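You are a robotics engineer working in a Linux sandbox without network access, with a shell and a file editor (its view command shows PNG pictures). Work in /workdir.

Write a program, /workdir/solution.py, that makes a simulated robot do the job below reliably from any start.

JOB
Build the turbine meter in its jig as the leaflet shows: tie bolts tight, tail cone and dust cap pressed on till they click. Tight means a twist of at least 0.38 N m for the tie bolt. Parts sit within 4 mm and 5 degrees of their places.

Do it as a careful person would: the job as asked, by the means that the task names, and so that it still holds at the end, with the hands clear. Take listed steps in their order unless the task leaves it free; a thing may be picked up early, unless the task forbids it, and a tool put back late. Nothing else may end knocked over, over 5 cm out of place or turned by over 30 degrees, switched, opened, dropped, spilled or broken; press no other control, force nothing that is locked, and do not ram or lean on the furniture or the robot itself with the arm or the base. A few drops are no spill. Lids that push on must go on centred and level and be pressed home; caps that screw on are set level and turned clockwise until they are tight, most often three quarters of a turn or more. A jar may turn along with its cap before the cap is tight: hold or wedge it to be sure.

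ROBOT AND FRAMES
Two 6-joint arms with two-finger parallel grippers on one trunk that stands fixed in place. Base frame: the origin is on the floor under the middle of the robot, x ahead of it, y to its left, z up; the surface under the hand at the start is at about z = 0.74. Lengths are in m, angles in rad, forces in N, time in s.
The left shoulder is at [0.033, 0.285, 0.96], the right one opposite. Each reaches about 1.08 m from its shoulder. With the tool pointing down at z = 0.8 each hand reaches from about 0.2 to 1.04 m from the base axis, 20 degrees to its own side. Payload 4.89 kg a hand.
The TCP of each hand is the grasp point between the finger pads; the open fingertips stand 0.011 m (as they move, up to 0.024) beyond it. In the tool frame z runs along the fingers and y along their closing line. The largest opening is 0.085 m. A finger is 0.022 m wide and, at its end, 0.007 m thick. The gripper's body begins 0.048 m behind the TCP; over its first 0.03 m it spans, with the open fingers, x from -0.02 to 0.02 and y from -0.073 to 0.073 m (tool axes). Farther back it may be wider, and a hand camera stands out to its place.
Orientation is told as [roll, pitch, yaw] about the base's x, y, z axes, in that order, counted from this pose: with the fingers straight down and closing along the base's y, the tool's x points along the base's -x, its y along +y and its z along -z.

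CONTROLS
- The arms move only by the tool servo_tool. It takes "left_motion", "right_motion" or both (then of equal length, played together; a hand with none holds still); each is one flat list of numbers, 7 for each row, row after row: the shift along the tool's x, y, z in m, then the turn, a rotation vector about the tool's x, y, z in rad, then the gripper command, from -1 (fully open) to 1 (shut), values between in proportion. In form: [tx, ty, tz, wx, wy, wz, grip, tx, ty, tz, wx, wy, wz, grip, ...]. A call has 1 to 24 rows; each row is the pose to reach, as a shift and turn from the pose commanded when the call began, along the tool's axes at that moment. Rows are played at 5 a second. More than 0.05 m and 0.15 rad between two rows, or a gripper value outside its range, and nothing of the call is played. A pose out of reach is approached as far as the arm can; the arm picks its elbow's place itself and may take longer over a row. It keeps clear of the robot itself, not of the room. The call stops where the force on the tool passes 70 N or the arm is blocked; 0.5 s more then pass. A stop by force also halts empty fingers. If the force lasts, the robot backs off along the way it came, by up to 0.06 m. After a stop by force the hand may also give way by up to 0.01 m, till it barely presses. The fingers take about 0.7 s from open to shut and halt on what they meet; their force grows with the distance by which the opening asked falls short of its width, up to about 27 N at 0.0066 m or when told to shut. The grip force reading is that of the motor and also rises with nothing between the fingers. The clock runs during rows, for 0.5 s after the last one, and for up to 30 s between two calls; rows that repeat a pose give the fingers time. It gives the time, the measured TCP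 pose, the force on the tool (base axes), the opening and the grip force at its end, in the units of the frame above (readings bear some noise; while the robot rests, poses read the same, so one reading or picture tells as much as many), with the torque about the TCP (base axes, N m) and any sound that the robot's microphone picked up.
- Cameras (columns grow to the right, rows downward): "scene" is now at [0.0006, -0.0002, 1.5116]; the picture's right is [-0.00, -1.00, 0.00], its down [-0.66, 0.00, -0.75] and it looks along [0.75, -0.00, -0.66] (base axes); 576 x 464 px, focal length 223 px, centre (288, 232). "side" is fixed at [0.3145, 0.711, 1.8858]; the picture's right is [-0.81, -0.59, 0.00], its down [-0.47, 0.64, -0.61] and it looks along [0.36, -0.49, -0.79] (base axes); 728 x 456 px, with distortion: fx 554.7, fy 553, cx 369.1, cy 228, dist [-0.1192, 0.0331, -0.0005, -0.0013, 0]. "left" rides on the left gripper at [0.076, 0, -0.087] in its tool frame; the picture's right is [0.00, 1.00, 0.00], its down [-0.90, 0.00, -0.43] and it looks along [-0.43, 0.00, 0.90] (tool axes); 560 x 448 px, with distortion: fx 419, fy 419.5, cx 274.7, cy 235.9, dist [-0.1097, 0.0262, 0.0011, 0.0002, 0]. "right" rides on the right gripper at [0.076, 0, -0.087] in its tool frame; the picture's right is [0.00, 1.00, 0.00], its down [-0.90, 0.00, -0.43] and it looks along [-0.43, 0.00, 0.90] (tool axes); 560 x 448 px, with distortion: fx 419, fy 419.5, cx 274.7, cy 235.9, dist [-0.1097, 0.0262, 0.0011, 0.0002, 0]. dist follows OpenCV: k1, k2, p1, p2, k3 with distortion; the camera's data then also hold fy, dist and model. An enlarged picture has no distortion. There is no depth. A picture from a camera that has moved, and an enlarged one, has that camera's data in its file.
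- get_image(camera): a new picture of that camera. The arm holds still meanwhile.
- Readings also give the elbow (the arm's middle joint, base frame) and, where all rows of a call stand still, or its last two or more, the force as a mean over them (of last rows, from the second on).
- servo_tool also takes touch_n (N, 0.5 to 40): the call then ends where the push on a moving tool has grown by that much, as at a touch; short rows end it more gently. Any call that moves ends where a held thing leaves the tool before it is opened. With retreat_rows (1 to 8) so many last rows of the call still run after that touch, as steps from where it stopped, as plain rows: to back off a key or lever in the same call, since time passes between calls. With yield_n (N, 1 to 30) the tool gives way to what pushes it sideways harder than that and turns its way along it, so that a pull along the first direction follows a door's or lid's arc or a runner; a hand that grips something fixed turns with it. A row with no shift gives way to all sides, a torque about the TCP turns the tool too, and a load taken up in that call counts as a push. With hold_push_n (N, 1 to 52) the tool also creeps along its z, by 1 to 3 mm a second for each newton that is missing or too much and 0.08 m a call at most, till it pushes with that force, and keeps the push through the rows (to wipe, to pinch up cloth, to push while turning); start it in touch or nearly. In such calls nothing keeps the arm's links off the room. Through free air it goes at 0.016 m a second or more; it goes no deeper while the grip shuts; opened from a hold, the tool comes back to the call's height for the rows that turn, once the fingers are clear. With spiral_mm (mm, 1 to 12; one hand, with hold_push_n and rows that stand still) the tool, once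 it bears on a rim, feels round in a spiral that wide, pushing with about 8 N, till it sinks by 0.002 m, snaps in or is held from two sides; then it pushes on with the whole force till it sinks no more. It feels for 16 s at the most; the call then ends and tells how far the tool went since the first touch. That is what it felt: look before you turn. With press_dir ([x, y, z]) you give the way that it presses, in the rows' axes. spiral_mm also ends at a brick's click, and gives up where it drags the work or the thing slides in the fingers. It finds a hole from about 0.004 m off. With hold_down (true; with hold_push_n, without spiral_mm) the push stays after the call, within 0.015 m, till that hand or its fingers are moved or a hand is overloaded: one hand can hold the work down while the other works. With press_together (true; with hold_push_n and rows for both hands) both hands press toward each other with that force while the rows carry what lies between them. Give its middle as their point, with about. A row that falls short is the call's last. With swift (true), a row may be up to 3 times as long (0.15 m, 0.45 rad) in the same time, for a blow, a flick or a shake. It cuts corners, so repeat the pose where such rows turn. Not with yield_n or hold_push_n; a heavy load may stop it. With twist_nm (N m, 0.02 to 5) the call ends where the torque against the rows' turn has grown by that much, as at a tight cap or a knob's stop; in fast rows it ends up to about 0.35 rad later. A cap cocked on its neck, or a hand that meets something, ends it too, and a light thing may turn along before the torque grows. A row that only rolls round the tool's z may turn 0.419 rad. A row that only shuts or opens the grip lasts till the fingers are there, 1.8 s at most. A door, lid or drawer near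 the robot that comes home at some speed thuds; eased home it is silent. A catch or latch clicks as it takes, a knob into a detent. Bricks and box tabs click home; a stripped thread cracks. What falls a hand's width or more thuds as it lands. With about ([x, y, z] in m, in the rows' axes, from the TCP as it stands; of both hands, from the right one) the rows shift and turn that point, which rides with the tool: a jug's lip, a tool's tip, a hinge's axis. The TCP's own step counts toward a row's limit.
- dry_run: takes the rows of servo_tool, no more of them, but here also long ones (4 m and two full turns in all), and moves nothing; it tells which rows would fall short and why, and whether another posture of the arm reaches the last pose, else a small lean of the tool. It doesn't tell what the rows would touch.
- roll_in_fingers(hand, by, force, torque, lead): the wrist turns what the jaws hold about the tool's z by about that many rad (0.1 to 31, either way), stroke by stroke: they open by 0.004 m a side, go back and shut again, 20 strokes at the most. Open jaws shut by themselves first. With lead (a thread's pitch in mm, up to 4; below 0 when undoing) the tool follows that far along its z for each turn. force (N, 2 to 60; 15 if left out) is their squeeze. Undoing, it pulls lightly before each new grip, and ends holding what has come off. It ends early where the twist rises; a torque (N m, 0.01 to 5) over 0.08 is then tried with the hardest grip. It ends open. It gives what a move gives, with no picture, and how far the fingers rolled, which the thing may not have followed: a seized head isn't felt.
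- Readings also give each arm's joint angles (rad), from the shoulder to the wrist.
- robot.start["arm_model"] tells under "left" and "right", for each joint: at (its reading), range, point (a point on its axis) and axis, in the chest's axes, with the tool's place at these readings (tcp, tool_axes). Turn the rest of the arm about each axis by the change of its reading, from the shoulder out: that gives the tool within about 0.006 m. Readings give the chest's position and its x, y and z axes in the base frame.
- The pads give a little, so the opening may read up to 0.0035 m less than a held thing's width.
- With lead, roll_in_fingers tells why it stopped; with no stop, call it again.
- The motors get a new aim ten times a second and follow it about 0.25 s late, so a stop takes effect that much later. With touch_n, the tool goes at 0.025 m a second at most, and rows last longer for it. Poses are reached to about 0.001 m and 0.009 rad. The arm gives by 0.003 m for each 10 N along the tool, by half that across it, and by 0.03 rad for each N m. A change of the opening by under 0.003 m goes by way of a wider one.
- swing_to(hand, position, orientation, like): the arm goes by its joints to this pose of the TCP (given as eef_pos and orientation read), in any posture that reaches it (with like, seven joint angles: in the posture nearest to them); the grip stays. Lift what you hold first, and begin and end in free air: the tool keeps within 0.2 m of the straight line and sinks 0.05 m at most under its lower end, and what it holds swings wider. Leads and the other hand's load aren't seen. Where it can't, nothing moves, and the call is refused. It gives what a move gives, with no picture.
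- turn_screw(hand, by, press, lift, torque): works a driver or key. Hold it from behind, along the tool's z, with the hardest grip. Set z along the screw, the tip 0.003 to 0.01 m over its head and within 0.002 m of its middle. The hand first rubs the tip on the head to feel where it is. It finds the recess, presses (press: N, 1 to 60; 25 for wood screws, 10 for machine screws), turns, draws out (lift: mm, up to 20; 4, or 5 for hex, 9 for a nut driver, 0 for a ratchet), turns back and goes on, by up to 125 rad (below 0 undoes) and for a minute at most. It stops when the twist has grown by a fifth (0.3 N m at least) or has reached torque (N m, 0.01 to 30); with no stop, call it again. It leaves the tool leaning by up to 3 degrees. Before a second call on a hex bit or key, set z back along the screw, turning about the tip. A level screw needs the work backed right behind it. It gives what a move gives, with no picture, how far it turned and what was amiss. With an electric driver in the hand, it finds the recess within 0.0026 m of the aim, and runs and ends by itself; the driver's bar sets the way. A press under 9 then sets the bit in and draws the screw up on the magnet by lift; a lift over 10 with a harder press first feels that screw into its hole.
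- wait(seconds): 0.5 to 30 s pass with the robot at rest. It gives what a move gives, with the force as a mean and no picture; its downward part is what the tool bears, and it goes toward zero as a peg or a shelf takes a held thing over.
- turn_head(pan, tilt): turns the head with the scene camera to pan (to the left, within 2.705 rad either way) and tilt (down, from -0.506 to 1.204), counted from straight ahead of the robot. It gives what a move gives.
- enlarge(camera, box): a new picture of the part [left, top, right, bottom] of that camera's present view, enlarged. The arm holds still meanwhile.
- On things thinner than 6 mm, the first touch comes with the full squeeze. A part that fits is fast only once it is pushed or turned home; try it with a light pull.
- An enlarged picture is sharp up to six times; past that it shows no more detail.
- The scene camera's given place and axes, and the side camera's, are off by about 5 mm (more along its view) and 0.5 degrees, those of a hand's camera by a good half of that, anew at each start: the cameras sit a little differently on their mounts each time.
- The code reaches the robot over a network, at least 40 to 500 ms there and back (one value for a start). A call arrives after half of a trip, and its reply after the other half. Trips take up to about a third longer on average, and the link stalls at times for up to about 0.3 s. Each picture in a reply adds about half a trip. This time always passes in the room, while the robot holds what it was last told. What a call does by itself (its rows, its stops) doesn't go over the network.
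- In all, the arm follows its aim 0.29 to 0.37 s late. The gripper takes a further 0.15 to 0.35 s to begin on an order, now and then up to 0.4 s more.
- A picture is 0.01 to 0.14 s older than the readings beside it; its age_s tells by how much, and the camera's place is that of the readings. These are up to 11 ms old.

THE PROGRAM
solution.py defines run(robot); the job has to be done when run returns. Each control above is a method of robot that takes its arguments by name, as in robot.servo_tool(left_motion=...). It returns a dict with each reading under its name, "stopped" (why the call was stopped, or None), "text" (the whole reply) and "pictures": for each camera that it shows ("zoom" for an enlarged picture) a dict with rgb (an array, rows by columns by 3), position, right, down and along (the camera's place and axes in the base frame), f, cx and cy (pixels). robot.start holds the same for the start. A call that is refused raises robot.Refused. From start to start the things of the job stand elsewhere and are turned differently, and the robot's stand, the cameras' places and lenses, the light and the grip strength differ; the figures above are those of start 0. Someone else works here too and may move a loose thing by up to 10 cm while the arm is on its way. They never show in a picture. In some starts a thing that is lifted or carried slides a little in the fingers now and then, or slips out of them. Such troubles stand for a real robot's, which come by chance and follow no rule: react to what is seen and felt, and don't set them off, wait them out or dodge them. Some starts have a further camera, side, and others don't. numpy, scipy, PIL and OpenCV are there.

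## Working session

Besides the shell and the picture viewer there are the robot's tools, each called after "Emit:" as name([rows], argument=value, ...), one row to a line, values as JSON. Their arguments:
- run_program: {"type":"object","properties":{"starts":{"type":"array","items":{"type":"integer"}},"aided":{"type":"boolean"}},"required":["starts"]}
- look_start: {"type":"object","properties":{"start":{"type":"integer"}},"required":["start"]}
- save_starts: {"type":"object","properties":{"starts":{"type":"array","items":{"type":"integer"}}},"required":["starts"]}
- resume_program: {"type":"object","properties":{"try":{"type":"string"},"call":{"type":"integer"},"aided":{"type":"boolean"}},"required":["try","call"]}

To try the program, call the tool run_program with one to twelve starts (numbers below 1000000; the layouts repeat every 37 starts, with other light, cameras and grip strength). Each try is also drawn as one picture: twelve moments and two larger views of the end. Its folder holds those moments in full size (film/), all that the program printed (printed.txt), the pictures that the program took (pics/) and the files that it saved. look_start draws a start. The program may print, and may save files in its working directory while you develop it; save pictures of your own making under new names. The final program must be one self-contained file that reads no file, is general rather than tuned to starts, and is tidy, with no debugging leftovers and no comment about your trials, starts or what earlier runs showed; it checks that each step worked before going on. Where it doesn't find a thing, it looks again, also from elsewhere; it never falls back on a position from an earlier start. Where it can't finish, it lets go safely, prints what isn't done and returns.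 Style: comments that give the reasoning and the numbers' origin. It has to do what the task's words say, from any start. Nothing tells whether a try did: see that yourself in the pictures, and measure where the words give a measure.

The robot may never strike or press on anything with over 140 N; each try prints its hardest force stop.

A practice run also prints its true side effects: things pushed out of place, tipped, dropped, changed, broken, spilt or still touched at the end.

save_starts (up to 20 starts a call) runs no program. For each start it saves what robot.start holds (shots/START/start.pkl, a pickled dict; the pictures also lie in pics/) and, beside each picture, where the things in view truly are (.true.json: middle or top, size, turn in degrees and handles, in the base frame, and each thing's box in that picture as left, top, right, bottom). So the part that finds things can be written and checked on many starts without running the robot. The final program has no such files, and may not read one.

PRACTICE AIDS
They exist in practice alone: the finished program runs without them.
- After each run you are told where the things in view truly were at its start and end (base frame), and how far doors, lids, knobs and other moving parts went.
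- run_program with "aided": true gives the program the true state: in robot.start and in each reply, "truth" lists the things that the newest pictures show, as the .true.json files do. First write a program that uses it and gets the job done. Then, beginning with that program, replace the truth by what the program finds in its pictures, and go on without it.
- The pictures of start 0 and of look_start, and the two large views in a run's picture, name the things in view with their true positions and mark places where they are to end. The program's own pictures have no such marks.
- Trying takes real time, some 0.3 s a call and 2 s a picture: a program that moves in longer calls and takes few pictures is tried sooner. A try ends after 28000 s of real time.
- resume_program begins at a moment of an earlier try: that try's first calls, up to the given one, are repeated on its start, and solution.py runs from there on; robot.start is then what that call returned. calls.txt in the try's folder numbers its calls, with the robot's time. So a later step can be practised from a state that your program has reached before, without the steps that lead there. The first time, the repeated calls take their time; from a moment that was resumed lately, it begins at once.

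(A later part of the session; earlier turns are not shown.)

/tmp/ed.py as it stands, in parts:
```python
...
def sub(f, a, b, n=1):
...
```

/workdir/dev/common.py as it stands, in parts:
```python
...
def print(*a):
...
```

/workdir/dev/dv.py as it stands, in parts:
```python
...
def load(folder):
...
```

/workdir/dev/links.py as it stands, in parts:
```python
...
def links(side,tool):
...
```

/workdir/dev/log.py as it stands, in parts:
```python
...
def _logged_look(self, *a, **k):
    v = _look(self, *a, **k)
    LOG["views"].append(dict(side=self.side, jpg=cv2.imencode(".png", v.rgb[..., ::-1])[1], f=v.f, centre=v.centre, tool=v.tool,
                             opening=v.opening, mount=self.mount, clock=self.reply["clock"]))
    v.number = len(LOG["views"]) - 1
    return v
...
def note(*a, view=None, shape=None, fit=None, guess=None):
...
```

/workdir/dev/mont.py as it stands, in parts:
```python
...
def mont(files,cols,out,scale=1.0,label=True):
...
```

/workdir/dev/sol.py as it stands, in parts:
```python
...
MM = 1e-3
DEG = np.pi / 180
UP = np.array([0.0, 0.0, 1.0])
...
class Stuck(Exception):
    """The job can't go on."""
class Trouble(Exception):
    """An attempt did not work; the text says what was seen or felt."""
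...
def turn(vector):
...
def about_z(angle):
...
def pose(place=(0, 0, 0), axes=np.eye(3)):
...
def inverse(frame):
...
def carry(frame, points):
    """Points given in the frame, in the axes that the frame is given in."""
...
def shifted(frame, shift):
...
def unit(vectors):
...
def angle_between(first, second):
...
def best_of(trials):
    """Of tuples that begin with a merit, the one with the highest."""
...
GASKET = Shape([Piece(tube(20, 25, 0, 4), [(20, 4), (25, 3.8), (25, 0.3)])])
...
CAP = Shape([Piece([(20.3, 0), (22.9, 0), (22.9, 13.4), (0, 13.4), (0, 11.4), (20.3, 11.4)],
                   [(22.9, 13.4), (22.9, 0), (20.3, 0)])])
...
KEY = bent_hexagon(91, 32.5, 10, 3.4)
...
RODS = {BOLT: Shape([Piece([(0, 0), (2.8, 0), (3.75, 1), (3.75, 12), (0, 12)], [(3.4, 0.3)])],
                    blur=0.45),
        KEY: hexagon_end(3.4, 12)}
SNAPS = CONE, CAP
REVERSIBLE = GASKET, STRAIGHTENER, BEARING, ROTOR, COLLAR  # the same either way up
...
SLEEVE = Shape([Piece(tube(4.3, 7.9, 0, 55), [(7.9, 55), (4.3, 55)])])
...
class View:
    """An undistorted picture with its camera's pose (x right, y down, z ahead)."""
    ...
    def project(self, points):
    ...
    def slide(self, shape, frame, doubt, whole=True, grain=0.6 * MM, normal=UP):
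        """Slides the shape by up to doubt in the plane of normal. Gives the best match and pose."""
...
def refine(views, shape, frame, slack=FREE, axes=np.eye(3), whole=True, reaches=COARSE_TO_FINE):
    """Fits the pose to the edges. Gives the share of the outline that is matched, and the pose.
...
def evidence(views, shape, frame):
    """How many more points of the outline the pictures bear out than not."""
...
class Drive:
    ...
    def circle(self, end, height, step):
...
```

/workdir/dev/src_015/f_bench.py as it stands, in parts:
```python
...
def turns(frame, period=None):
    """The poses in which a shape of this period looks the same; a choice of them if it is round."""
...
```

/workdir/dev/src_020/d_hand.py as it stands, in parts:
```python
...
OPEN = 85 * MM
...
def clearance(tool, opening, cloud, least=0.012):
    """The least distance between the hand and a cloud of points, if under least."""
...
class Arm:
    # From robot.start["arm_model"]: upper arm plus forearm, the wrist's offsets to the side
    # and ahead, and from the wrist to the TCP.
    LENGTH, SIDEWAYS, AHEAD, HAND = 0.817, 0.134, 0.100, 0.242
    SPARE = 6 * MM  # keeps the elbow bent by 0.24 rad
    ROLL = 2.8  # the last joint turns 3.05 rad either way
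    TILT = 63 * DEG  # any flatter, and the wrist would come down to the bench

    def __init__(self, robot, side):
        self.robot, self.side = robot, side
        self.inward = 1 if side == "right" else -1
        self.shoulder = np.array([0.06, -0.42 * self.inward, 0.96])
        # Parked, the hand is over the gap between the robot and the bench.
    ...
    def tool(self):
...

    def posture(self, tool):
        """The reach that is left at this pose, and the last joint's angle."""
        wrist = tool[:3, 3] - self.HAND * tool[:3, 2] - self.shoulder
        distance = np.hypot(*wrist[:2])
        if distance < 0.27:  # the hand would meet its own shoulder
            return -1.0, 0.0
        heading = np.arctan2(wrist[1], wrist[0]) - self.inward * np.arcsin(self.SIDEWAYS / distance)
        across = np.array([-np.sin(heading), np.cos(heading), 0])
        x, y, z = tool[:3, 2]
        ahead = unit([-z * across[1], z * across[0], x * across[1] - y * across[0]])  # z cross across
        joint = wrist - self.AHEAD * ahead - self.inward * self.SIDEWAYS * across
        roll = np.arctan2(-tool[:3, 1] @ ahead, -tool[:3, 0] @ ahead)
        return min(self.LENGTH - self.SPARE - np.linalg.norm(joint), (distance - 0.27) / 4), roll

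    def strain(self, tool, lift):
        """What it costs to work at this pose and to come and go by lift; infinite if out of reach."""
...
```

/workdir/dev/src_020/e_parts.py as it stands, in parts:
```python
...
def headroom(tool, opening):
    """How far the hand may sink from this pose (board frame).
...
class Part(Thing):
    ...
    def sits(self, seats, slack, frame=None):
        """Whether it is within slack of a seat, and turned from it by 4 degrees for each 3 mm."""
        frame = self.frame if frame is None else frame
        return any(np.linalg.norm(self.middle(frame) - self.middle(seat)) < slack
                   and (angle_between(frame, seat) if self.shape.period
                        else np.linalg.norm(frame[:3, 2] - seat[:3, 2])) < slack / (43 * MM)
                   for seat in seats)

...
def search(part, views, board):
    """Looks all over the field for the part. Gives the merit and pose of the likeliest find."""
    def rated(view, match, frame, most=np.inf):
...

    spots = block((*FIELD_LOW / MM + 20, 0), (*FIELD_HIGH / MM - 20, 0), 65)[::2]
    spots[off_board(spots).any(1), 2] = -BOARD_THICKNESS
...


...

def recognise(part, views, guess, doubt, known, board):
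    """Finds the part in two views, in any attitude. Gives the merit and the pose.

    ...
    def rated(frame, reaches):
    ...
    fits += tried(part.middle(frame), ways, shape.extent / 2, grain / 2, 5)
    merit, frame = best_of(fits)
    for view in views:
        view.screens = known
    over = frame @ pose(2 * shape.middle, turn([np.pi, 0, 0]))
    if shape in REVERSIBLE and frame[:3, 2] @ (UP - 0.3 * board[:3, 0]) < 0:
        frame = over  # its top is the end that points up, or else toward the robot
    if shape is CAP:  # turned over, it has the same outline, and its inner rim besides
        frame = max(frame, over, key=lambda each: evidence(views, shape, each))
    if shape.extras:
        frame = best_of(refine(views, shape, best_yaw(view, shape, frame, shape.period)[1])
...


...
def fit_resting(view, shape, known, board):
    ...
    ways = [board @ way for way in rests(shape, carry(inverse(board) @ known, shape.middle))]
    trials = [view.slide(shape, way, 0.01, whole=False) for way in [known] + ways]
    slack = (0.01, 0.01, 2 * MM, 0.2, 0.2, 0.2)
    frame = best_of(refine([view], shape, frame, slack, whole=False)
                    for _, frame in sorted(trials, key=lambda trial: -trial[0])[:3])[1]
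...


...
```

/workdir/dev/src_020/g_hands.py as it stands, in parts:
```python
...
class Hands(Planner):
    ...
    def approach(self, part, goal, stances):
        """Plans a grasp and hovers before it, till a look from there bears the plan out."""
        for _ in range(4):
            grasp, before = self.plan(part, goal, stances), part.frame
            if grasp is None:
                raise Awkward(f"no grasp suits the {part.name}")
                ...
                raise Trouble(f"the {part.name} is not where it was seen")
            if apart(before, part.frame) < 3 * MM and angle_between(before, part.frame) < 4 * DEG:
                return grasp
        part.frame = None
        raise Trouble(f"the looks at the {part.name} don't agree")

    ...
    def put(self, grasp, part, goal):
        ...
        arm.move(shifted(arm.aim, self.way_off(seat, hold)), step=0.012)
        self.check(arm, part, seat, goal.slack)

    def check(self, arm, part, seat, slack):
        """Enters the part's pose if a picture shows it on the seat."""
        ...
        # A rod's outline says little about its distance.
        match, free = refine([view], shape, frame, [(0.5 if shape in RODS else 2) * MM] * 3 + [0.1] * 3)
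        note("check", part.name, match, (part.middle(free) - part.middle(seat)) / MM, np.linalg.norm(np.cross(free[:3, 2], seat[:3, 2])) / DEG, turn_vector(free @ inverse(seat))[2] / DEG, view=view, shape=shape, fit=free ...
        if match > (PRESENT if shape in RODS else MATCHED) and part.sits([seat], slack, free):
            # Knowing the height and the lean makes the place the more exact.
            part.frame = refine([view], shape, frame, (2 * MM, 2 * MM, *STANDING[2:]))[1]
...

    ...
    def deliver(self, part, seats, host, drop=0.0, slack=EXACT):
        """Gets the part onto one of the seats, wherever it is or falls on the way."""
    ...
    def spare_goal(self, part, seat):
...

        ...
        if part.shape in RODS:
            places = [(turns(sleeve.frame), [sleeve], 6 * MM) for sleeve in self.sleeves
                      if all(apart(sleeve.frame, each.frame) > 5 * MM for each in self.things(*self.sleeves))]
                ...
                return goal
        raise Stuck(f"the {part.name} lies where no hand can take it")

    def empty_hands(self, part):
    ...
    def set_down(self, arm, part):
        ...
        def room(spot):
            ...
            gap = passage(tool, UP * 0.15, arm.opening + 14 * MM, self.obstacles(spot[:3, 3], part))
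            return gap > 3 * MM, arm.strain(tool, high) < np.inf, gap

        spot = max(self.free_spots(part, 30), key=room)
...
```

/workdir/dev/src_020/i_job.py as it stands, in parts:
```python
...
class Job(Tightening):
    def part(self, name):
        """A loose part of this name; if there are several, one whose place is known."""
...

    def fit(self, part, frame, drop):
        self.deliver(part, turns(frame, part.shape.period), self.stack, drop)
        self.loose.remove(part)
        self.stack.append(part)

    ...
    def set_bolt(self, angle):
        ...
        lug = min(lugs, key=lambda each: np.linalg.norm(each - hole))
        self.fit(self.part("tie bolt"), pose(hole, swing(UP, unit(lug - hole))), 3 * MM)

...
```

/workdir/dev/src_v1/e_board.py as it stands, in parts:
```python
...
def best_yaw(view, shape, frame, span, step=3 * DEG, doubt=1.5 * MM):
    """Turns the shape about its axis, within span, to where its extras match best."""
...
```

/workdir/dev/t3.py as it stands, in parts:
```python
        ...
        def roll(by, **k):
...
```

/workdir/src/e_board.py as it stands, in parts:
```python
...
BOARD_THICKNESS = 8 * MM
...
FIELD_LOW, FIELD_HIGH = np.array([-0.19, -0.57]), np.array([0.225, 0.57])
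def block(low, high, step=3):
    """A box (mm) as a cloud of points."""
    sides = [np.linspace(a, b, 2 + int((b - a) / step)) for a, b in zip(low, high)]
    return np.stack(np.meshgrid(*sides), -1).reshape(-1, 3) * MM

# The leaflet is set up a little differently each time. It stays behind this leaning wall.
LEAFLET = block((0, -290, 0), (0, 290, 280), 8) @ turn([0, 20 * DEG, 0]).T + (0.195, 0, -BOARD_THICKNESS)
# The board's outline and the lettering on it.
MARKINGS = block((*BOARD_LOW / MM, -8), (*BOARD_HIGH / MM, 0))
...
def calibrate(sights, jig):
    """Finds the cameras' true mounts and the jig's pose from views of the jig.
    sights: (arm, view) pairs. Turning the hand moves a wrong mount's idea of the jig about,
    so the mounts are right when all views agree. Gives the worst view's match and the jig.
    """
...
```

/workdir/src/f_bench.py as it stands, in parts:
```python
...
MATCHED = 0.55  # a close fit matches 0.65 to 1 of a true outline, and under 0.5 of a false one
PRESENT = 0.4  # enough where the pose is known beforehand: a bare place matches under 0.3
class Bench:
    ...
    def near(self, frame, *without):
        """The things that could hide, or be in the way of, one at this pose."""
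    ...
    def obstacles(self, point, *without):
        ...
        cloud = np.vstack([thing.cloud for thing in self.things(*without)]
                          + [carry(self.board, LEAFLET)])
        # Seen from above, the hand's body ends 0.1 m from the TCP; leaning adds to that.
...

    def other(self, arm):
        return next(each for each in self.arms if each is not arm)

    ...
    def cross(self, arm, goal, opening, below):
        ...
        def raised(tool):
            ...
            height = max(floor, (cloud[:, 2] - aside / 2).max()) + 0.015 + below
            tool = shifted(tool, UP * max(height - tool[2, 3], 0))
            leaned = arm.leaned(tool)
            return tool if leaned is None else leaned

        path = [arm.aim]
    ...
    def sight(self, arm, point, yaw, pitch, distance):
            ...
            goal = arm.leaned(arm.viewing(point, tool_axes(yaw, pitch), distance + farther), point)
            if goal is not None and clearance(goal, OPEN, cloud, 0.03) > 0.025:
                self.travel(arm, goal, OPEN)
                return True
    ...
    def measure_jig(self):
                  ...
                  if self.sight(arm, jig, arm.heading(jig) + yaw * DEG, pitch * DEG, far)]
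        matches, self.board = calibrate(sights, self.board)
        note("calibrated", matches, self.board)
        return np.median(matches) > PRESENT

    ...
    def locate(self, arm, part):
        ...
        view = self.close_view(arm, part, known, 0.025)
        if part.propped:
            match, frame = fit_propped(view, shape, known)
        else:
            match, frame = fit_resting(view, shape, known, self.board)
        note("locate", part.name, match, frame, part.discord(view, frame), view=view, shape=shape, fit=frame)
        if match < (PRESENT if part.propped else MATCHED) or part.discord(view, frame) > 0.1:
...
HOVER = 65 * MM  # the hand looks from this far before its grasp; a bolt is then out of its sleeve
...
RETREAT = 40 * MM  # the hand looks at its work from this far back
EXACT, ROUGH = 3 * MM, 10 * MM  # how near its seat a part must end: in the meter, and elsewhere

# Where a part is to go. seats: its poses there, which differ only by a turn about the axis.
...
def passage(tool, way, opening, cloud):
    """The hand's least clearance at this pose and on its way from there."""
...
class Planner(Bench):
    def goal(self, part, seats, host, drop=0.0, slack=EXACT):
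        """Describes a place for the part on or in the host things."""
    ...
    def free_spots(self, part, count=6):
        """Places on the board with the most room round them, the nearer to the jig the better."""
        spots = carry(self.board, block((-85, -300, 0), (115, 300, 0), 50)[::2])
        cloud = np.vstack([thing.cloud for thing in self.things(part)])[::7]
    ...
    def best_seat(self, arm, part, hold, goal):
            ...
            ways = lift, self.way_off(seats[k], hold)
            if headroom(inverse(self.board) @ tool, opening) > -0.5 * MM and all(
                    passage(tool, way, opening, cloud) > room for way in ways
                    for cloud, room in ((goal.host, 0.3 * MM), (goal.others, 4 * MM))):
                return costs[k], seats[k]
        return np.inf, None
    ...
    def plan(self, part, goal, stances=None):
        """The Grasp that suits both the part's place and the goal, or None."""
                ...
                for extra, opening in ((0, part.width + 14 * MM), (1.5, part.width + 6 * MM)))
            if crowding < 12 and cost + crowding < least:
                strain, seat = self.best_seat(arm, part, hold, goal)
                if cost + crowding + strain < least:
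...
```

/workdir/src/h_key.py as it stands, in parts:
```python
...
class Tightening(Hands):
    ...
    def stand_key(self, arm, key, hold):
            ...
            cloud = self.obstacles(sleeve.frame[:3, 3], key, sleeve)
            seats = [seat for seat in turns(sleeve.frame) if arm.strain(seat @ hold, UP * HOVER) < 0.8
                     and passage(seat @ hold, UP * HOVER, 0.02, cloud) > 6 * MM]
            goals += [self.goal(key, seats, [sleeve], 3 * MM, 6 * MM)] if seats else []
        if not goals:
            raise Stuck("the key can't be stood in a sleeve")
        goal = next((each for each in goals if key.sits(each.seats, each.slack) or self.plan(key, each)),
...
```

View /workdir/pics/m.png

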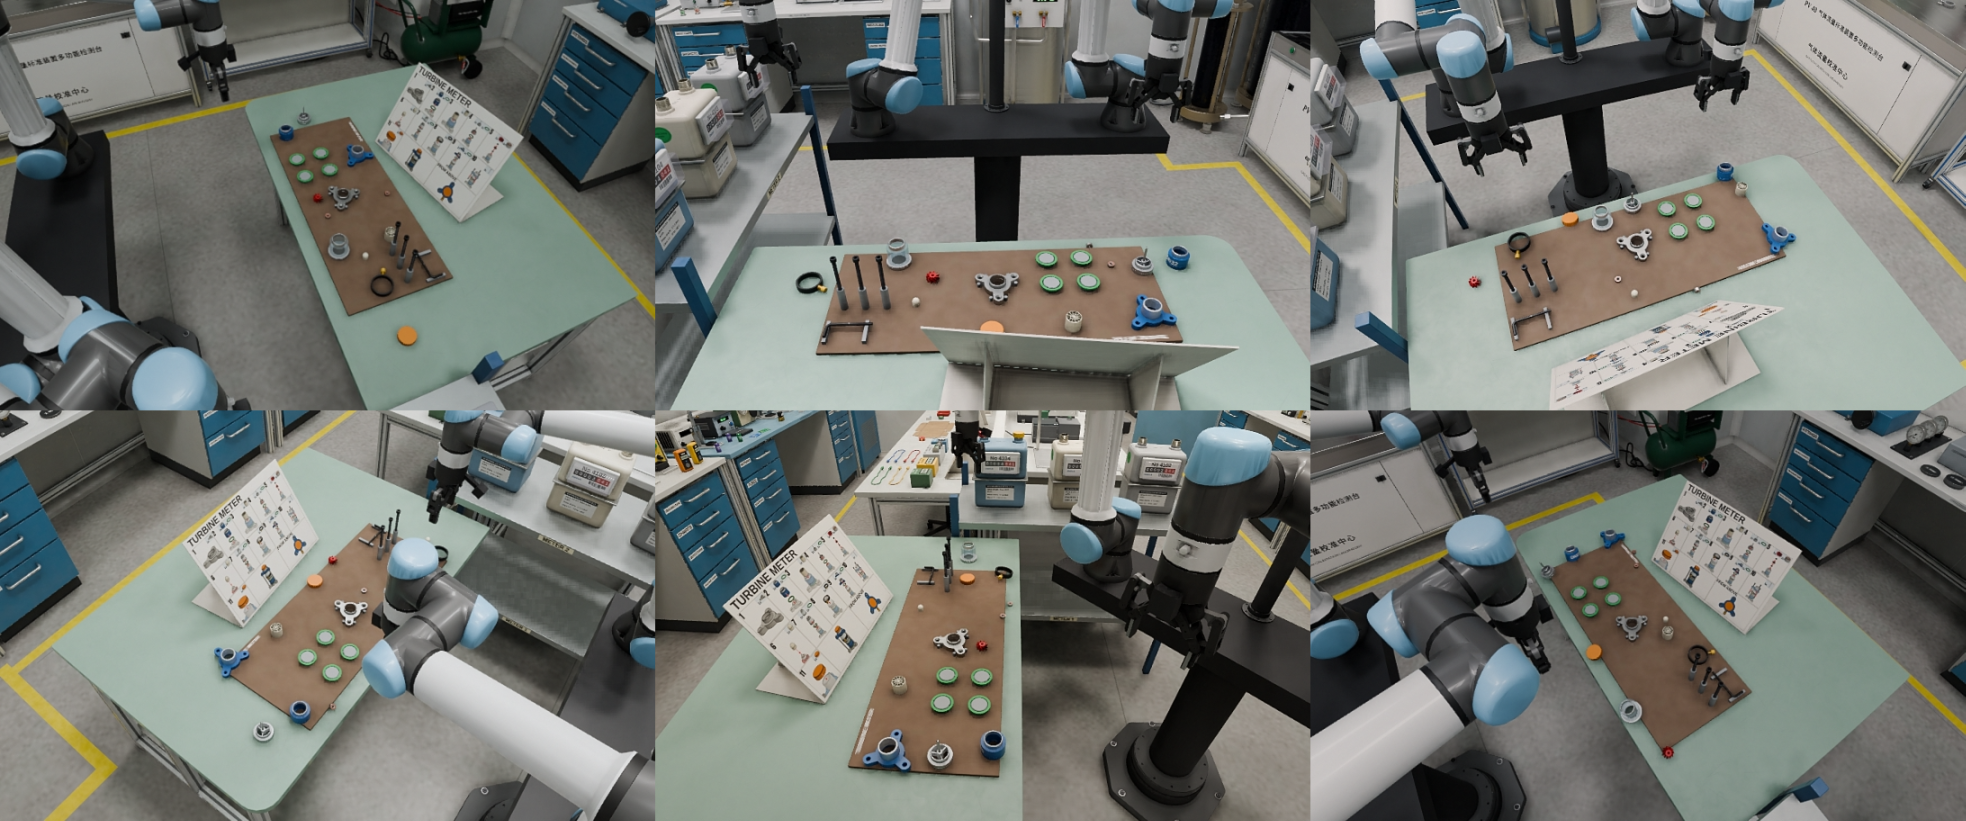

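```bash
cd /workdir; grep -E "survey|calib" runs/020_start23/notes.txt | head -14 | cut -c1-120; awk '$1>=480 && $1<=640' runs/020_start23/notes.txt | grep -E "plan|TROUBLE|check|examine " | cut -c1-170; cd dev; python3 - <<'E'
from links import *
B=np.array([.785,-.045,.748])
for f in sorted(glob.glob('/workdir/runs/01[5-8]*/log.pkl')+glob.glob('/workdir/runs/020*/log.pkl')):
    try: L=pickle.load(open(f,'rb'))
    except Exception: continue
    if 'board' not in L: continue
    J=np.array([carry(inverse(L['board']),links(m['side'],m['tool'])[:3]) for m in L['moves']])
    low=J[...,2]<0.45
    print(f[14:-8],'min y (z<.45) %.3f max y %.3f min z %.3f'%(J[low][:,1].min(),J[low][:,1].max(),J[...,2].min()),[ (int(m['clock']),l[:60]) for m in L['moves'] for l in m['text'].split('\n') if 'leant' in l][:4])
E
```

```text
   50 calibrated [0.60 0.31 0.80 0.42 0.37 0.30 0.32 0.27] (784.4 -45.4 748.9 l0.0 y0)
  109 calibrated [0.86 0.71 0.83 0.84 0.52 0.52 0.57 0.52] (784.7 -45.1 748.2 l0.0 y0)
  125 survey outlet flange 0.46 (903.1 318.2 743.6 l6.7 y-45)
  125 survey inlet spool 0.64 (642.3 293.5 745.5 l12.3 y0)
  125 survey dust cap 0.71 (641.0 -186.8 745.5 l13.5 y0)
  125 survey rotor 0.67 (744.1 -465.5 740.2 l0.0 y0)
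  125 survey clear housing 0.56 (682.4 -104.9 748.2 l0.0 y0)
  125 survey shaft carrier 0.53 (660.4 -14.1 748.2 l0.0 y0)
  125 survey pick-up collar 0.64 (668.6 -335.6 748.2 l0.0 y-15)
  125 survey flow straightener 0.46 (717.7 304.8 748.2 l0.0 y0)
  125 survey bearing 0.47 (864.2 -120.7 748.2 l0.0 y0)
  125 survey bearing 0.24 (919.4 -93.4 748.2 l0.0 y0)
  125 survey tail cone 0.60 (917.4 -94.9 748.2 l0.0 y0)
  478 survey bearing 0.24 (951.9 46.6 744.2 l30.0 y0)
  495 examine bearing 0.81 (964.3 49.3 749.1 l85.8 y-91) (951.9 46.6 744.2 l30.0 y0) #59
  495 TROUBLE no grasp suits the bearing
  495 plan bearing left 30.00 [0.06 0.23] (957.0 49.4 767.7 l34.2 y-1) (816.7 -160.3 775.3 l34.2 y-1)
  543 check bearing 0.97 [0.39 -1.61 -0.50] 4.52 0.19 #63
  543 TROUBLE no grasp suits the bearing
  543 plan bearing left 30.00 [0.07 0.50] (804.4 -161.7 775.7 l34.2 y-1) (800.4 -165.7 766.1 l60.0 y-165)
  593 check bearing 1.00 [-2.39 -3.45 0.32] 0.47 0.00 #67
  593 plan bearing right 30.00 [0.12 0.10] (817.8 -163.7 774.0 l0.0 y15) (785.0 -44.5 874.0 l0.0 y15)
015_start0 min y (z<.45) -0.585 max y 0.254 min z 0.118 []
015_start1 min y (z<.45) -0.594 max y 0.237 min z 0.186 []
015_start10 min y (z<.45) -0.364 max y 0.263 min z 0.325 []
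015_start11 min y (z<.45) -0.207 max y 0.574 min z 0.248 []
015_start2 min y (z<.45) -0.514 max y 0.552 min z 0.237 []
015_start3 min y (z<.45) -0.355 max y 0.055 min z 0.330 []
015_start4 min y (z<.45) -0.535 max y 0.545 min z 0.225 []
015_start5 min y (z<.45) -0.437 max y 0.559 min z 0.208 []
015_start7 min y (z<.45) -0.231 max y 0.439 min z 0.271 []
015_start9 min y (z<.45) -0.533 max y 0.559 min z 0.209 []
016_start0 min y (z<.45) -0.587 max y 0.324 min z 0.124 []
016_start1 min y (z<.45) -0.594 max y 0.236 min z 0.111 []
016_start10 min y (z<.45) -0.578 max y 0.261 min z 0.118 []
016_start11 min y (z<.45) -0.435 max y 0.579 min z 0.247 []
016_start2 min y (z<.45) -0.219 max y 0.549 min z 0.261 []
016_start3 min y (z<.45) -0.553 max y 0.090 min z 0.116 []
016_start4 min y (z<.45) -0.595 max y 0.237 min z 0.113 []
016_start5 min y (z<.45) -0.237 max y 0.240 min z 0.272 []
016_start6 min y (z<.45) -0.233 max y 0.563 min z 0.248 []
016_start7 min y (z<.45) -0.232 max y 0.438 min z 0.238 []
016_start8 min y (z<.45) -0.373 max y 0.237 min z 0.263 []
016_start9 min y (z<.45) -0.376 max y 0.434 min z 0.265 []
017_start10 min y (z<.45) -0.319 max y 0.483 min z 0.248 []
017_start8 min y (z<.45) -0.630 max y 0.551 min z 0.111 []
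018_start13 min y (z<.45) 0.026 max y 0.197 min z 0.424 []
018_start14 min y (z<.45) 0.023 max y 0.187 min z 0.424 []
018_start15 min y (z<.45) -0.503 max y 0.574 min z 0.109 []
018_start17 min y (z<.45) -0.288 max y 0.573 min z 0.213 []
018_start19 min y (z<.45) -0.512 max y 0.549 min z 0.257 []
018_start23 min y (z<.45) 0.027 max y 0.195 min z 0.423 []
020_start14 min y (z<.45) -0.241 max y 0.411 min z 0.230 []
020_start21 min y (z<.45) -0.540 max y 0.576 min z 0.249 []
020_start37 min y (z<.45) 0.028 max y 0.192 min z 0.425 []
```

```bash
cd /workdir/dev; python3 - <<'E'
from dv import *
Bs={1:pose((.835,.005,.748)),19:pose((.785,-.045,.748)),23:pose((.785,-.045,.748)),0:pose((.785,-.045,.748)),3:pose((.5943,-.516,.748),about_z(-np.pi/4))}
def cam(s):
    j=json.load(open('/workdir/shots/%d/pics/000_side.json'%s)); j['rgb']=cv2.imread('/workdir/shots/%d/pics/000_side.png'%s)[...,::-1].copy()
    v=View(j); v.camera=inverse(Bs[s])@v.camera; return v
ims=[]
for s in (19,23,0,3):
    v=cam(s); im=cv2.resize(v.rgb[...,::-1],None,fx=1.3,fy=1.3).copy()
    for lo,hi,c in (((-600,-590,0),(75,-590,190),(0,0,255)),((-600,-690,90),(20,-690,370),(0,255,255))):
        P=np.array([(lo[0],lo[1],lo[2]),(hi[0],lo[1],lo[2]),(hi[0],lo[1],hi[2]),(lo[0],lo[1],hi[2])])*MM
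        for a,b in zip(P,np.roll(P,1,0)):
            for u in v.project(np.linspace(a,b,40))*1.3:
                if abs(u).max()<5000: cv2.circle(im,tuple(int(x) for x in u),2,c,-1)
    ims.append(im)
mont(ims,2,'/workdir/pics/m.png',1)
E
```

```text
(no output)
```

View /workdir/pics/m.png

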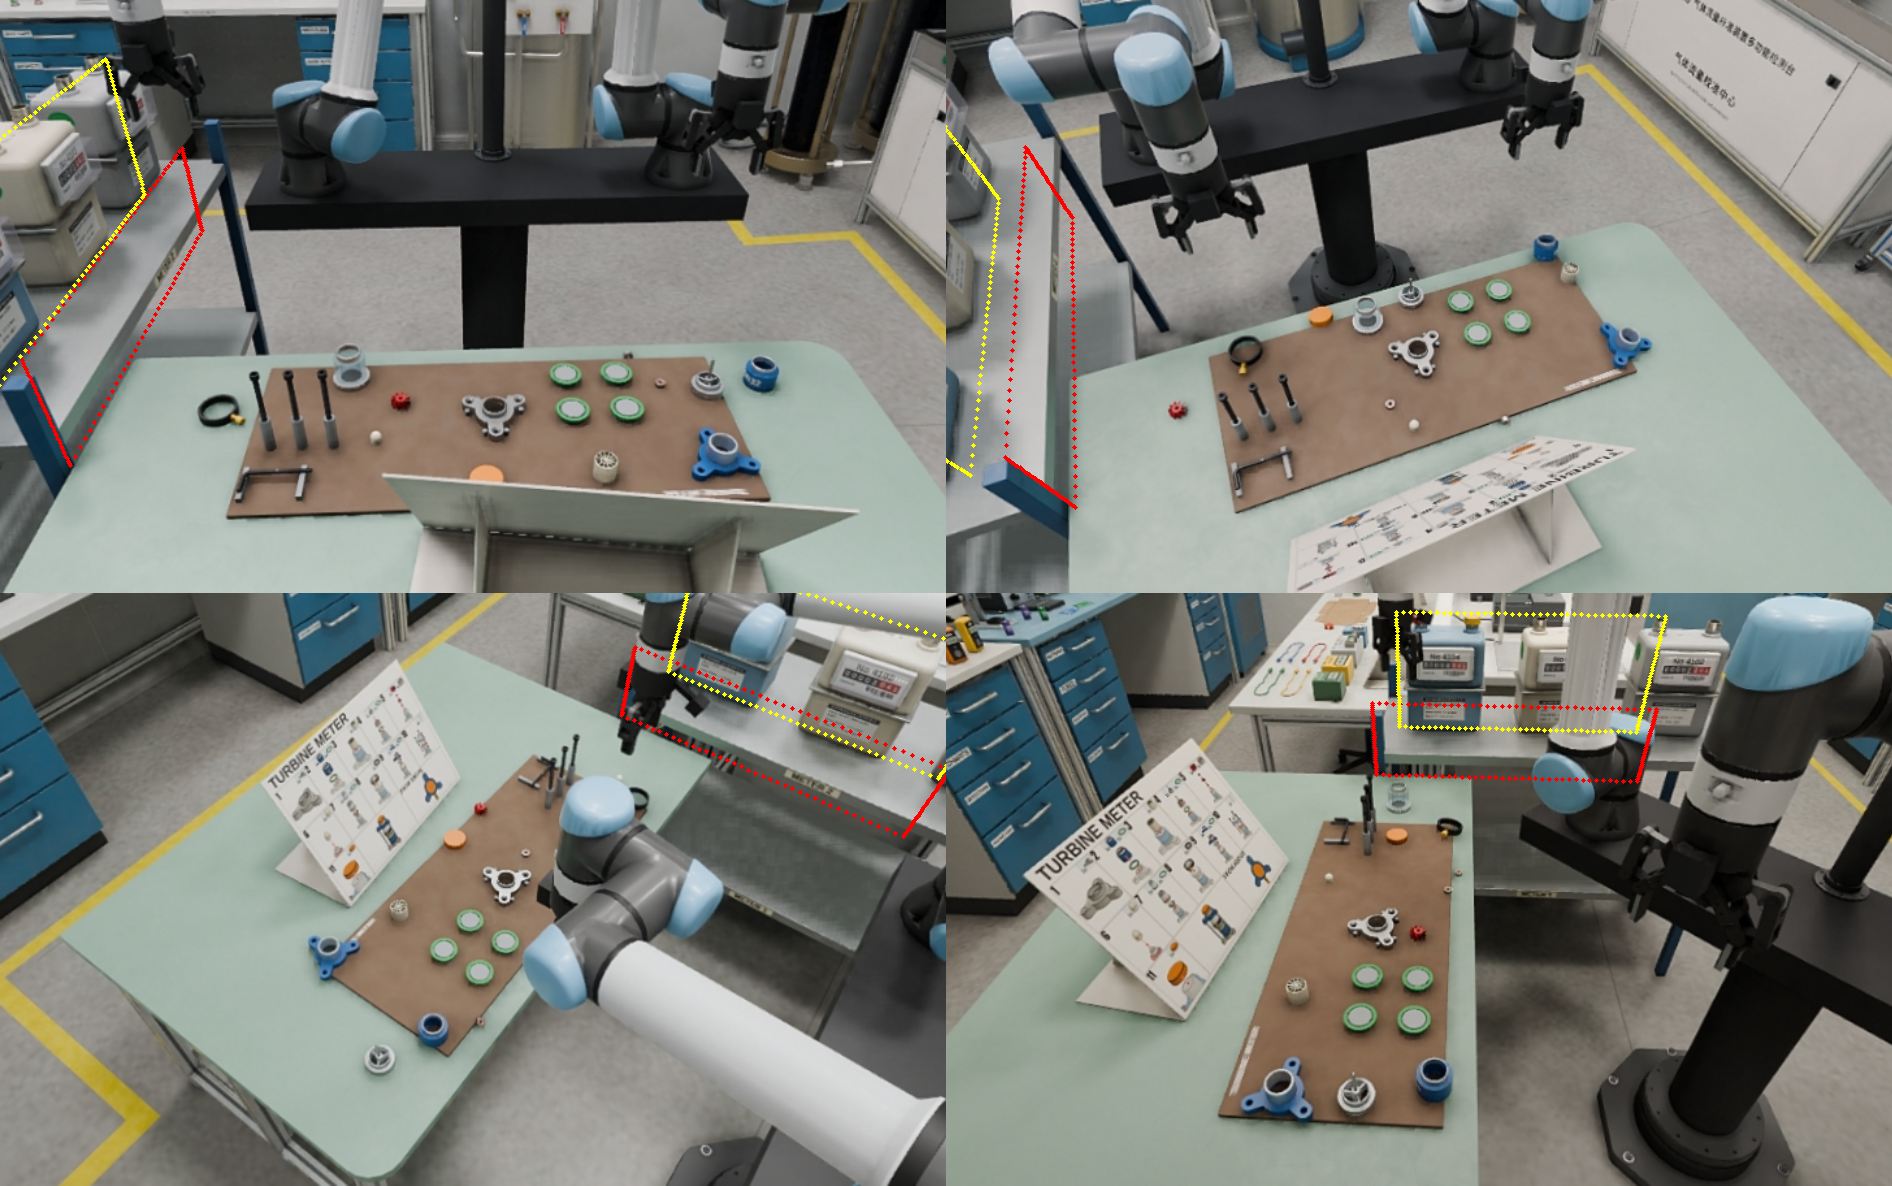

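```bash
cd /tmp; python3 - <<'E'
from ed import sub
# wrist joints
sub('d_hand.py','''    def posture(self, tool):
        """The reach that is left at this pose, and the last joint's angle."""
        wrist = tool[:3, 3] - self.HAND * tool[:3, 2] - self.shoulder
        distance = np.hypot(*wrist[:2])
        if distance < 0.27:  # the hand would meet its own shoulder
            return -1.0, 0.0
        heading = np.arctan2(wrist[1], wrist[0]) - self.inward * np.arcsin(self.SIDEWAYS / distance)
        across = np.array([-np.sin(heading), np.cos(heading), 0])
        x, y, z = tool[:3, 2]
        ahead = unit([-z * across[1], z * across[0], x * across[1] - y * across[0]])  # z cross across
        joint = wrist - self.AHEAD * ahead - self.inward * self.SIDEWAYS * across
        roll = np.arctan2(-tool[:3, 1] @ ahead, -tool[:3, 0] @ ahead)
        return min(self.LENGTH - self.SPARE - np.linalg.norm(joint), (distance - 0.27) / 4), roll
''','''    def wrist(self, tool):
        """Where the wrist's three joints are at this pose, from the forearm to the hand."""
        last = tool[:3, 3] - self.HAND * tool[:3, 2]
        distance = max(np.hypot(*(last - self.shoulder)[:2]), self.SIDEWAYS)
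        heading = self.heading(last) - self.inward * np.arcsin(self.SIDEWAYS / distance)
        across = np.array([-np.sin(heading), np.cos(heading), 0])
        x, y, z = tool[:3, 2]
        ahead = unit([-z * across[1], z * across[0], x * across[1] - y * across[0]])  # z x across
        middle = last - self.AHEAD * ahead
        return middle - self.inward * self.SIDEWAYS * across, middle, last

    def posture(self, tool):
        """The reach that is left at this pose, and the last joint's angle."""
        first, middle, last = self.wrist(tool)
        # Any nearer than 0.27 m, and the hand would meet its own shoulder.
        spare = min(self.LENGTH - self.SPARE - np.linalg.norm(first - self.shoulder),
                    (np.hypot(*(last - self.shoulder)[:2]) - 0.27) / 4)
        return spare, np.arctan2(tool[:3, 1] @ (middle - last), tool[:3, 0] @ (middle - last))
''')
sub('d_hand.py','''    SPARE = 6 * MM ''','''    GIRTH = 0.065  # the wrist's housings end 0.06 m from the middles of its joints
    SPARE = 6 * MM ''')
sub('e_board.py','''    sides = [np.linspace(a, b, 2 + int((b - a) / step)) for a, b in zip(low, high)]
''','''    sides = [np.linspace(a, b, 1 + (b > a) + int((b - a) / step)) for a, b in zip(low, high)]
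''')
sub('e_parts.py','''(*FIELD_HIGH / MM - 20, 0), 65)[::2]''','''(*FIELD_HIGH / MM - 20, 0), 65)''')
sub('f_bench.py','''(115, 300, 0), 50)[::2])''','''(115, 300, 0), 50))''')
sub('e_board.py','''LEAFLET = block((0, -290, 0), (0, 290, 280), 8) @ turn([0, 20 * DEG, 0]).T + (0.195, 0, -BOARD_THICKNESS)
''','''LEAFLET = carry(pose((0.195, 0, -BOARD_THICKNESS), turn([0, 20 * DEG, 0])),
                block((0, -290, 0), (0, 290, 280), 8))
# A trolley stands against the bench's right end: its shelf, its corner post and its load.
FURNITURE = np.vstack([LEAFLET, block((-400, -585, 0), (35, -585, 100), 8),
                       block((35, -625, 0), (85, -585, 190), 8),
                       block((-600, -850, 100), (20, -690, 370), 25)])
''')
sub('f_bench.py','''[carry(self.board, LEAFLET)])''','''[carry(self.board, FURNITURE)])''')
sub('f_bench.py','''    def other(self, arm):
''','''    def admits(self, arm, tool, *ways):
        """Whether the wrist has room at this pose, and at the end of each way from there."""
        for joint in np.vstack([arm.wrist(shifted(tool, way)) for way in (0, *ways)]):
            x, _, z = local = carry(inverse(self.board), joint)
            gaps = np.vstack([FURNITURE - local, (min(x - FIELD_LOW[0], 0), 0, z)]
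                             + [thing.cloud - joint for thing in self.near(pose(joint))])
            if (gaps * gaps).sum(1).min() < arm.GIRTH ** 2:
                return False
        return True

    def other(self, arm):
''')
sub('f_bench.py','''            tool = shifted(tool, UP * max(height - tool[2, 3], 0))
            leaned = arm.leaned(tool)
            return tool if leaned is None else leaned
''','''            for rise in max(height - tool[2, 3], 0) + np.arange(0, 0.2, 0.02):
                leaned = arm.leaned(shifted(tool, UP * rise))
                high = shifted(tool, UP * rise) if leaned is None else leaned
                if self.admits(arm, high):
                    break
            return high
''')
sub('f_bench.py','''            if goal is not None and clearance(goal, OPEN, cloud, 0.03) > 0.025:
''','''            if (goal is not None and clearance(goal, OPEN, cloud, 0.03) > 0.025
                    and self.admits(arm, goal)):
''')
sub('f_bench.py','''            if headroom(inverse(self.board) @ tool, opening) > -0.5 * MM and all(
                    passage(tool, way, opening, cloud) > room for way in ways
                    for cloud, room in ((goal.host, 0.3 * MM), (goal.others, 4 * MM))):
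''','''            if (headroom(inverse(self.board) @ tool, opening) > -0.5 * MM
                    and all(passage(tool, way, opening, cloud) > room for way in ways
                            for cloud, room in ((goal.host, 0.3 * MM), (goal.others, 4 * MM)))
                    and self.admits(arm, tool, *ways)):
''')
sub('f_bench.py','''            if crowding < 12 and cost + crowding < least:
''','''            if crowding < 12 and cost + crowding < least and self.admits(arm, tool, way):
''')
sub('h_key.py','''            seats = [seat for seat in turns(sleeve.frame) if arm.strain(seat @ hold, UP * HOVER) < 0.8
                     and passage(seat @ hold, UP * HOVER, 0.02, cloud) > 6 * MM]
''','''            seats = [seat for seat in turns(sleeve.frame)
                     if arm.strain(seat @ hold, UP * HOVER) < 0.8
                     and passage(seat @ hold, UP * HOVER, 0.02, cloud) > 6 * MM
                     and self.admits(arm, seat @ hold, UP * HOVER)]
''')
sub('g_hands.py','''            return gap > 3 * MM, arm.strain(tool, high) < np.inf, gap
''','''            return gap > 3 * MM and self.admits(arm, tool), arm.strain(tool, high) < np.inf, gap
''')
# calibration twice
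sub('f_bench.py','''        matches, self.board = calibrate(sights, self.board)
        note("calibrated", matches, self.board)
''','''        for _ in range(2):  # the second round's fits begin nearer the truth
            matches, self.board = calibrate(sights, self.board)
            note("calibrated", matches, self.board)
''')
sub('e_board.py',"Gives the worst view's match and the jig.","Gives each view's match, and the jig.")
# checks
sub('f_bench.py','''EXACT, ROUGH = 3 * MM, 10 * MM  # how near its seat a part must end: in the meter, and elsewhere
''','''# How near its seat a part must end: on the meter's axis, in a hole that guides it, and elsewhere.
EXACT, GUIDED, ROUGH = 4 * MM, 6.5 * MM, 10 * MM
''')
sub('e_parts.py','by 4 degrees for each 3 mm','by 5 degrees for each 4 mm')
sub('e_parts.py','slack / (43 * MM)','slack / (46 * MM)')
sub('g_hands.py','[sleeve], 6 * MM) for','[sleeve], GUIDED) for')
sub('h_key.py','[sleeve], 3 * MM, 6 * MM)]','[sleeve], 3 * MM, GUIDED)]')
sub('i_job.py','''    def fit(self, part, frame, drop):
        self.deliver(part, turns(frame, part.shape.period), self.stack, drop)
''','''    def fit(self, part, frame, drop, slack=EXACT):
        self.deliver(part, turns(frame, part.shape.period), self.stack, drop, slack)
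''')
sub('i_job.py','unit(lug - hole))), 3 * MM)','unit(lug - hole))), 3 * MM, GUIDED)')
sub('g_hands.py','''        match, free = refine([view], shape, frame, [(0.5 if shape in RODS else 2) * MM] * 3 + [0.1] * 3)
''','''        play = (0.5 if shape in RODS else 2) * MM
        match, free = refine([view], shape, frame, [play] * 3 + [0.1] * 3)
''')
sub('g_hands.py','''        if match > (PRESENT if shape in RODS else MATCHED) and part.sits([seat], slack, free):
''','''        # Nor does one picture tell any distance well, so only half of that error counts.
        free = shifted(free, ray * (ray @ (part.middle(seat) - part.middle(free))) / 2)
        # A gasket that lies flat matches 0.9; one that hangs on the spigot still matches half.
        least = PRESENT if shape in RODS else 0.75 if shape is GASKET else MATCHED
        if match > least and part.sits([seat], slack, free):
''')
sub('g_hands.py','''        self.check(arm, part, seat, goal.slack)
''','''        if part.shape in SNAPS and goal.slack == EXACT:  # its click has told that it is home
            part.frame, part.propped = seat, True
        else:
            self.check(arm, part, seat, goal.slack)
''')
# closer looks
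sub('g_hands.py','''        raise Stuck(f"the {part.name} lies where no hand can take it")
''','''        if part.propped:
            raise Stuck(f"the {part.name} lies where no hand can take it")
        part.frame, part.haunts = None, [part.frame]
        raise Trouble(f"the {part.name} seems out of reach, and needs a closer look")
''')
sub('g_hands.py','''        for _ in range(4):
            grasp, before = self.plan(part, goal, stances), part.frame
''','''        for doubt in np.radians([4, 5, 7, 10]):
            grasp, before = self.plan(part, goal, stances), part.frame
''')
sub('g_hands.py','''angle_between(before, part.frame) < 4 * DEG:
                return grasp
        part.frame = None
''','''angle_between(before, part.frame) < doubt:
                return grasp
        part.frame, part.haunts = None, [part.frame]
''')
sub('e_parts.py','''    trials = [view.slide(shape, way, 0.01, whole=False) for way in [known] + ways]
    slack = (0.01, 0.01, 2 * MM, 0.2, 0.2, 0.2)
''','''    level = max(map(lean_of, ways)) < 1 * DEG  # it is well away from the edge
    trials = [view.slide(shape, way, 0.01, whole=False) for way in [known] * int(not level) + ways]
    slack = (0.01, 0.01, 2 * MM, *[1e-3 if level else 0.2] * 2, 0.2)
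''')
sub('e_parts.py','''    merit, frame = best_of(fits)
    for view in views:
        view.screens = known
    over = frame @ pose(2 * shape.middle, turn([np.pi, 0, 0]))
    if shape in REVERSIBLE and frame[:3, 2] @ (UP - 0.3 * board[:3, 0]) < 0:
        frame = over  # its top is the end that points up, or else toward the robot
    if shape is CAP:  # turned over, it has the same outline, and its inner rim besides
        frame = max(frame, over, key=lambda each: evidence(views, shape, each))
''','''    # The key may stand in a sleeve, which then hides half of it.
    for view, thing in itertools.product(views, known):
        if shape is KEY and thing.shape is SLEEVE:
            view.screens = known
            fits.append(rated(best_yaw(view, shape, thing.frame, 2 * np.pi)[1], wide))
    merit, frame = best_of(fits)
    for view in views:
        view.screens = known
    if shape in REVERSIBLE and frame[:3, 2] @ (UP - 0.3 * board[:3, 0]) < 0:
        frame = overturned(shape, frame)  # its top points up, or else toward the robot
    if shape is CAP:
        frame = which_way_up(views, frame)
''')
sub('e_parts.py','''def recognise(part, views''','''def overturned(shape, frame):
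    return frame @ pose(2 * shape.middle, turn([np.pi, 0, 0]))


def which_way_up(views, cap):
    """The cap's true pose. Turned over, it has the same outline, and its inner rim besides."""
    return max(cap, overturned(CAP, cap), key=lambda frame: evidence(views, CAP, frame))


def recognise(part, views''')
E
cd /workdir; grep -n "block(" src/*.py | cut -c1-150; sed -i 's/cv2.imencode(".png", v.rgb\[..., ::-1\])/cv2.imencode(".jpg", v.rgb[..., ::-1], [cv2.IMWRITE_JPEG_QUALITY, 95])/' dev/log.py; grep -n imencode dev/log.py; dev/build.sh dev/log.py dev/common.py dev/t8.py; cd dev; export OMP_NUM_THREADS=1 OPENBLAS_NUM_THREADS=1; cat > cap1.py <<'E'
from dv import *
for f in sorted(glob.glob('/workdir/runs/0*/log.pkl')):
    try: L=pickle.load(open(f,'rb'))
    except Exception: continue
    es=[e for e in L.get('events',[]) if e.get('shape')=='CAP' and e['what'] in ('locate','examine','examine2')]
    for e in es:
        d=L['views'][e['view']]
        pic=dict(rgb=cv2.imdecode(d['jpg'],1)[...,::-1].copy(),f=d['f'],cx=d['centre'][0]+.5,cy=d['centre'][1]+.5)
        v=View(pic,d['tool']@d['mount'],d['tool'],d['opening'])
        print(f[14:-8],e['line'][:80],evidence([v],CAP,e['fit']),evidence([v],CAP,overturned(CAP,e['fit'])))
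E
python3 cap1.py
```

```text
src/e_board.py:19:def block(low, high, step=3):
src/e_board.py:27:                block((0, -290, 0), (0, 290, 280), 8))
src/e_board.py:29:FURNITURE = np.vstack([LEAFLET, block((-400, -585, 0), (35, -585, 100), 8),
src/e_board.py:30:                       block((35, -625, 0), (85, -585, 190), 8),
src/e_board.py:31:                       block((-600, -850, 100), (20, -690, 370), 25)])
src/e_board.py:33:MARKINGS = block((*BOARD_LOW / MM, -8), (*BOARD_HIGH / MM, 0))
src/e_board.py:36:                      block((152, 220, 0), (164, 330, 0))])
src/e_parts.py:4:FINGERTIP = np.vstack([block((-11, 0, -15), (11, 7, 0)), block((-11, 14, -6), (11, 14, -6))])
src/e_parts.py:170:    spots = block((*FIELD_LOW / MM + 20, 0), (*FIELD_HIGH / MM - 20, 0), 65)
src/f_bench.py:346:        spots = carry(self.board, block((-85, -300, 0), (115, 300, 0), 50))
12:    LOG["views"].append(dict(side=self.side, jpg=cv2.imencode(".jpg", v.rgb[..., ::-1], [cv2.IMWRITE_JPEG_QUALITY, 95])[1], f=v.f, centre=v.centre, tool=v.tool,
```

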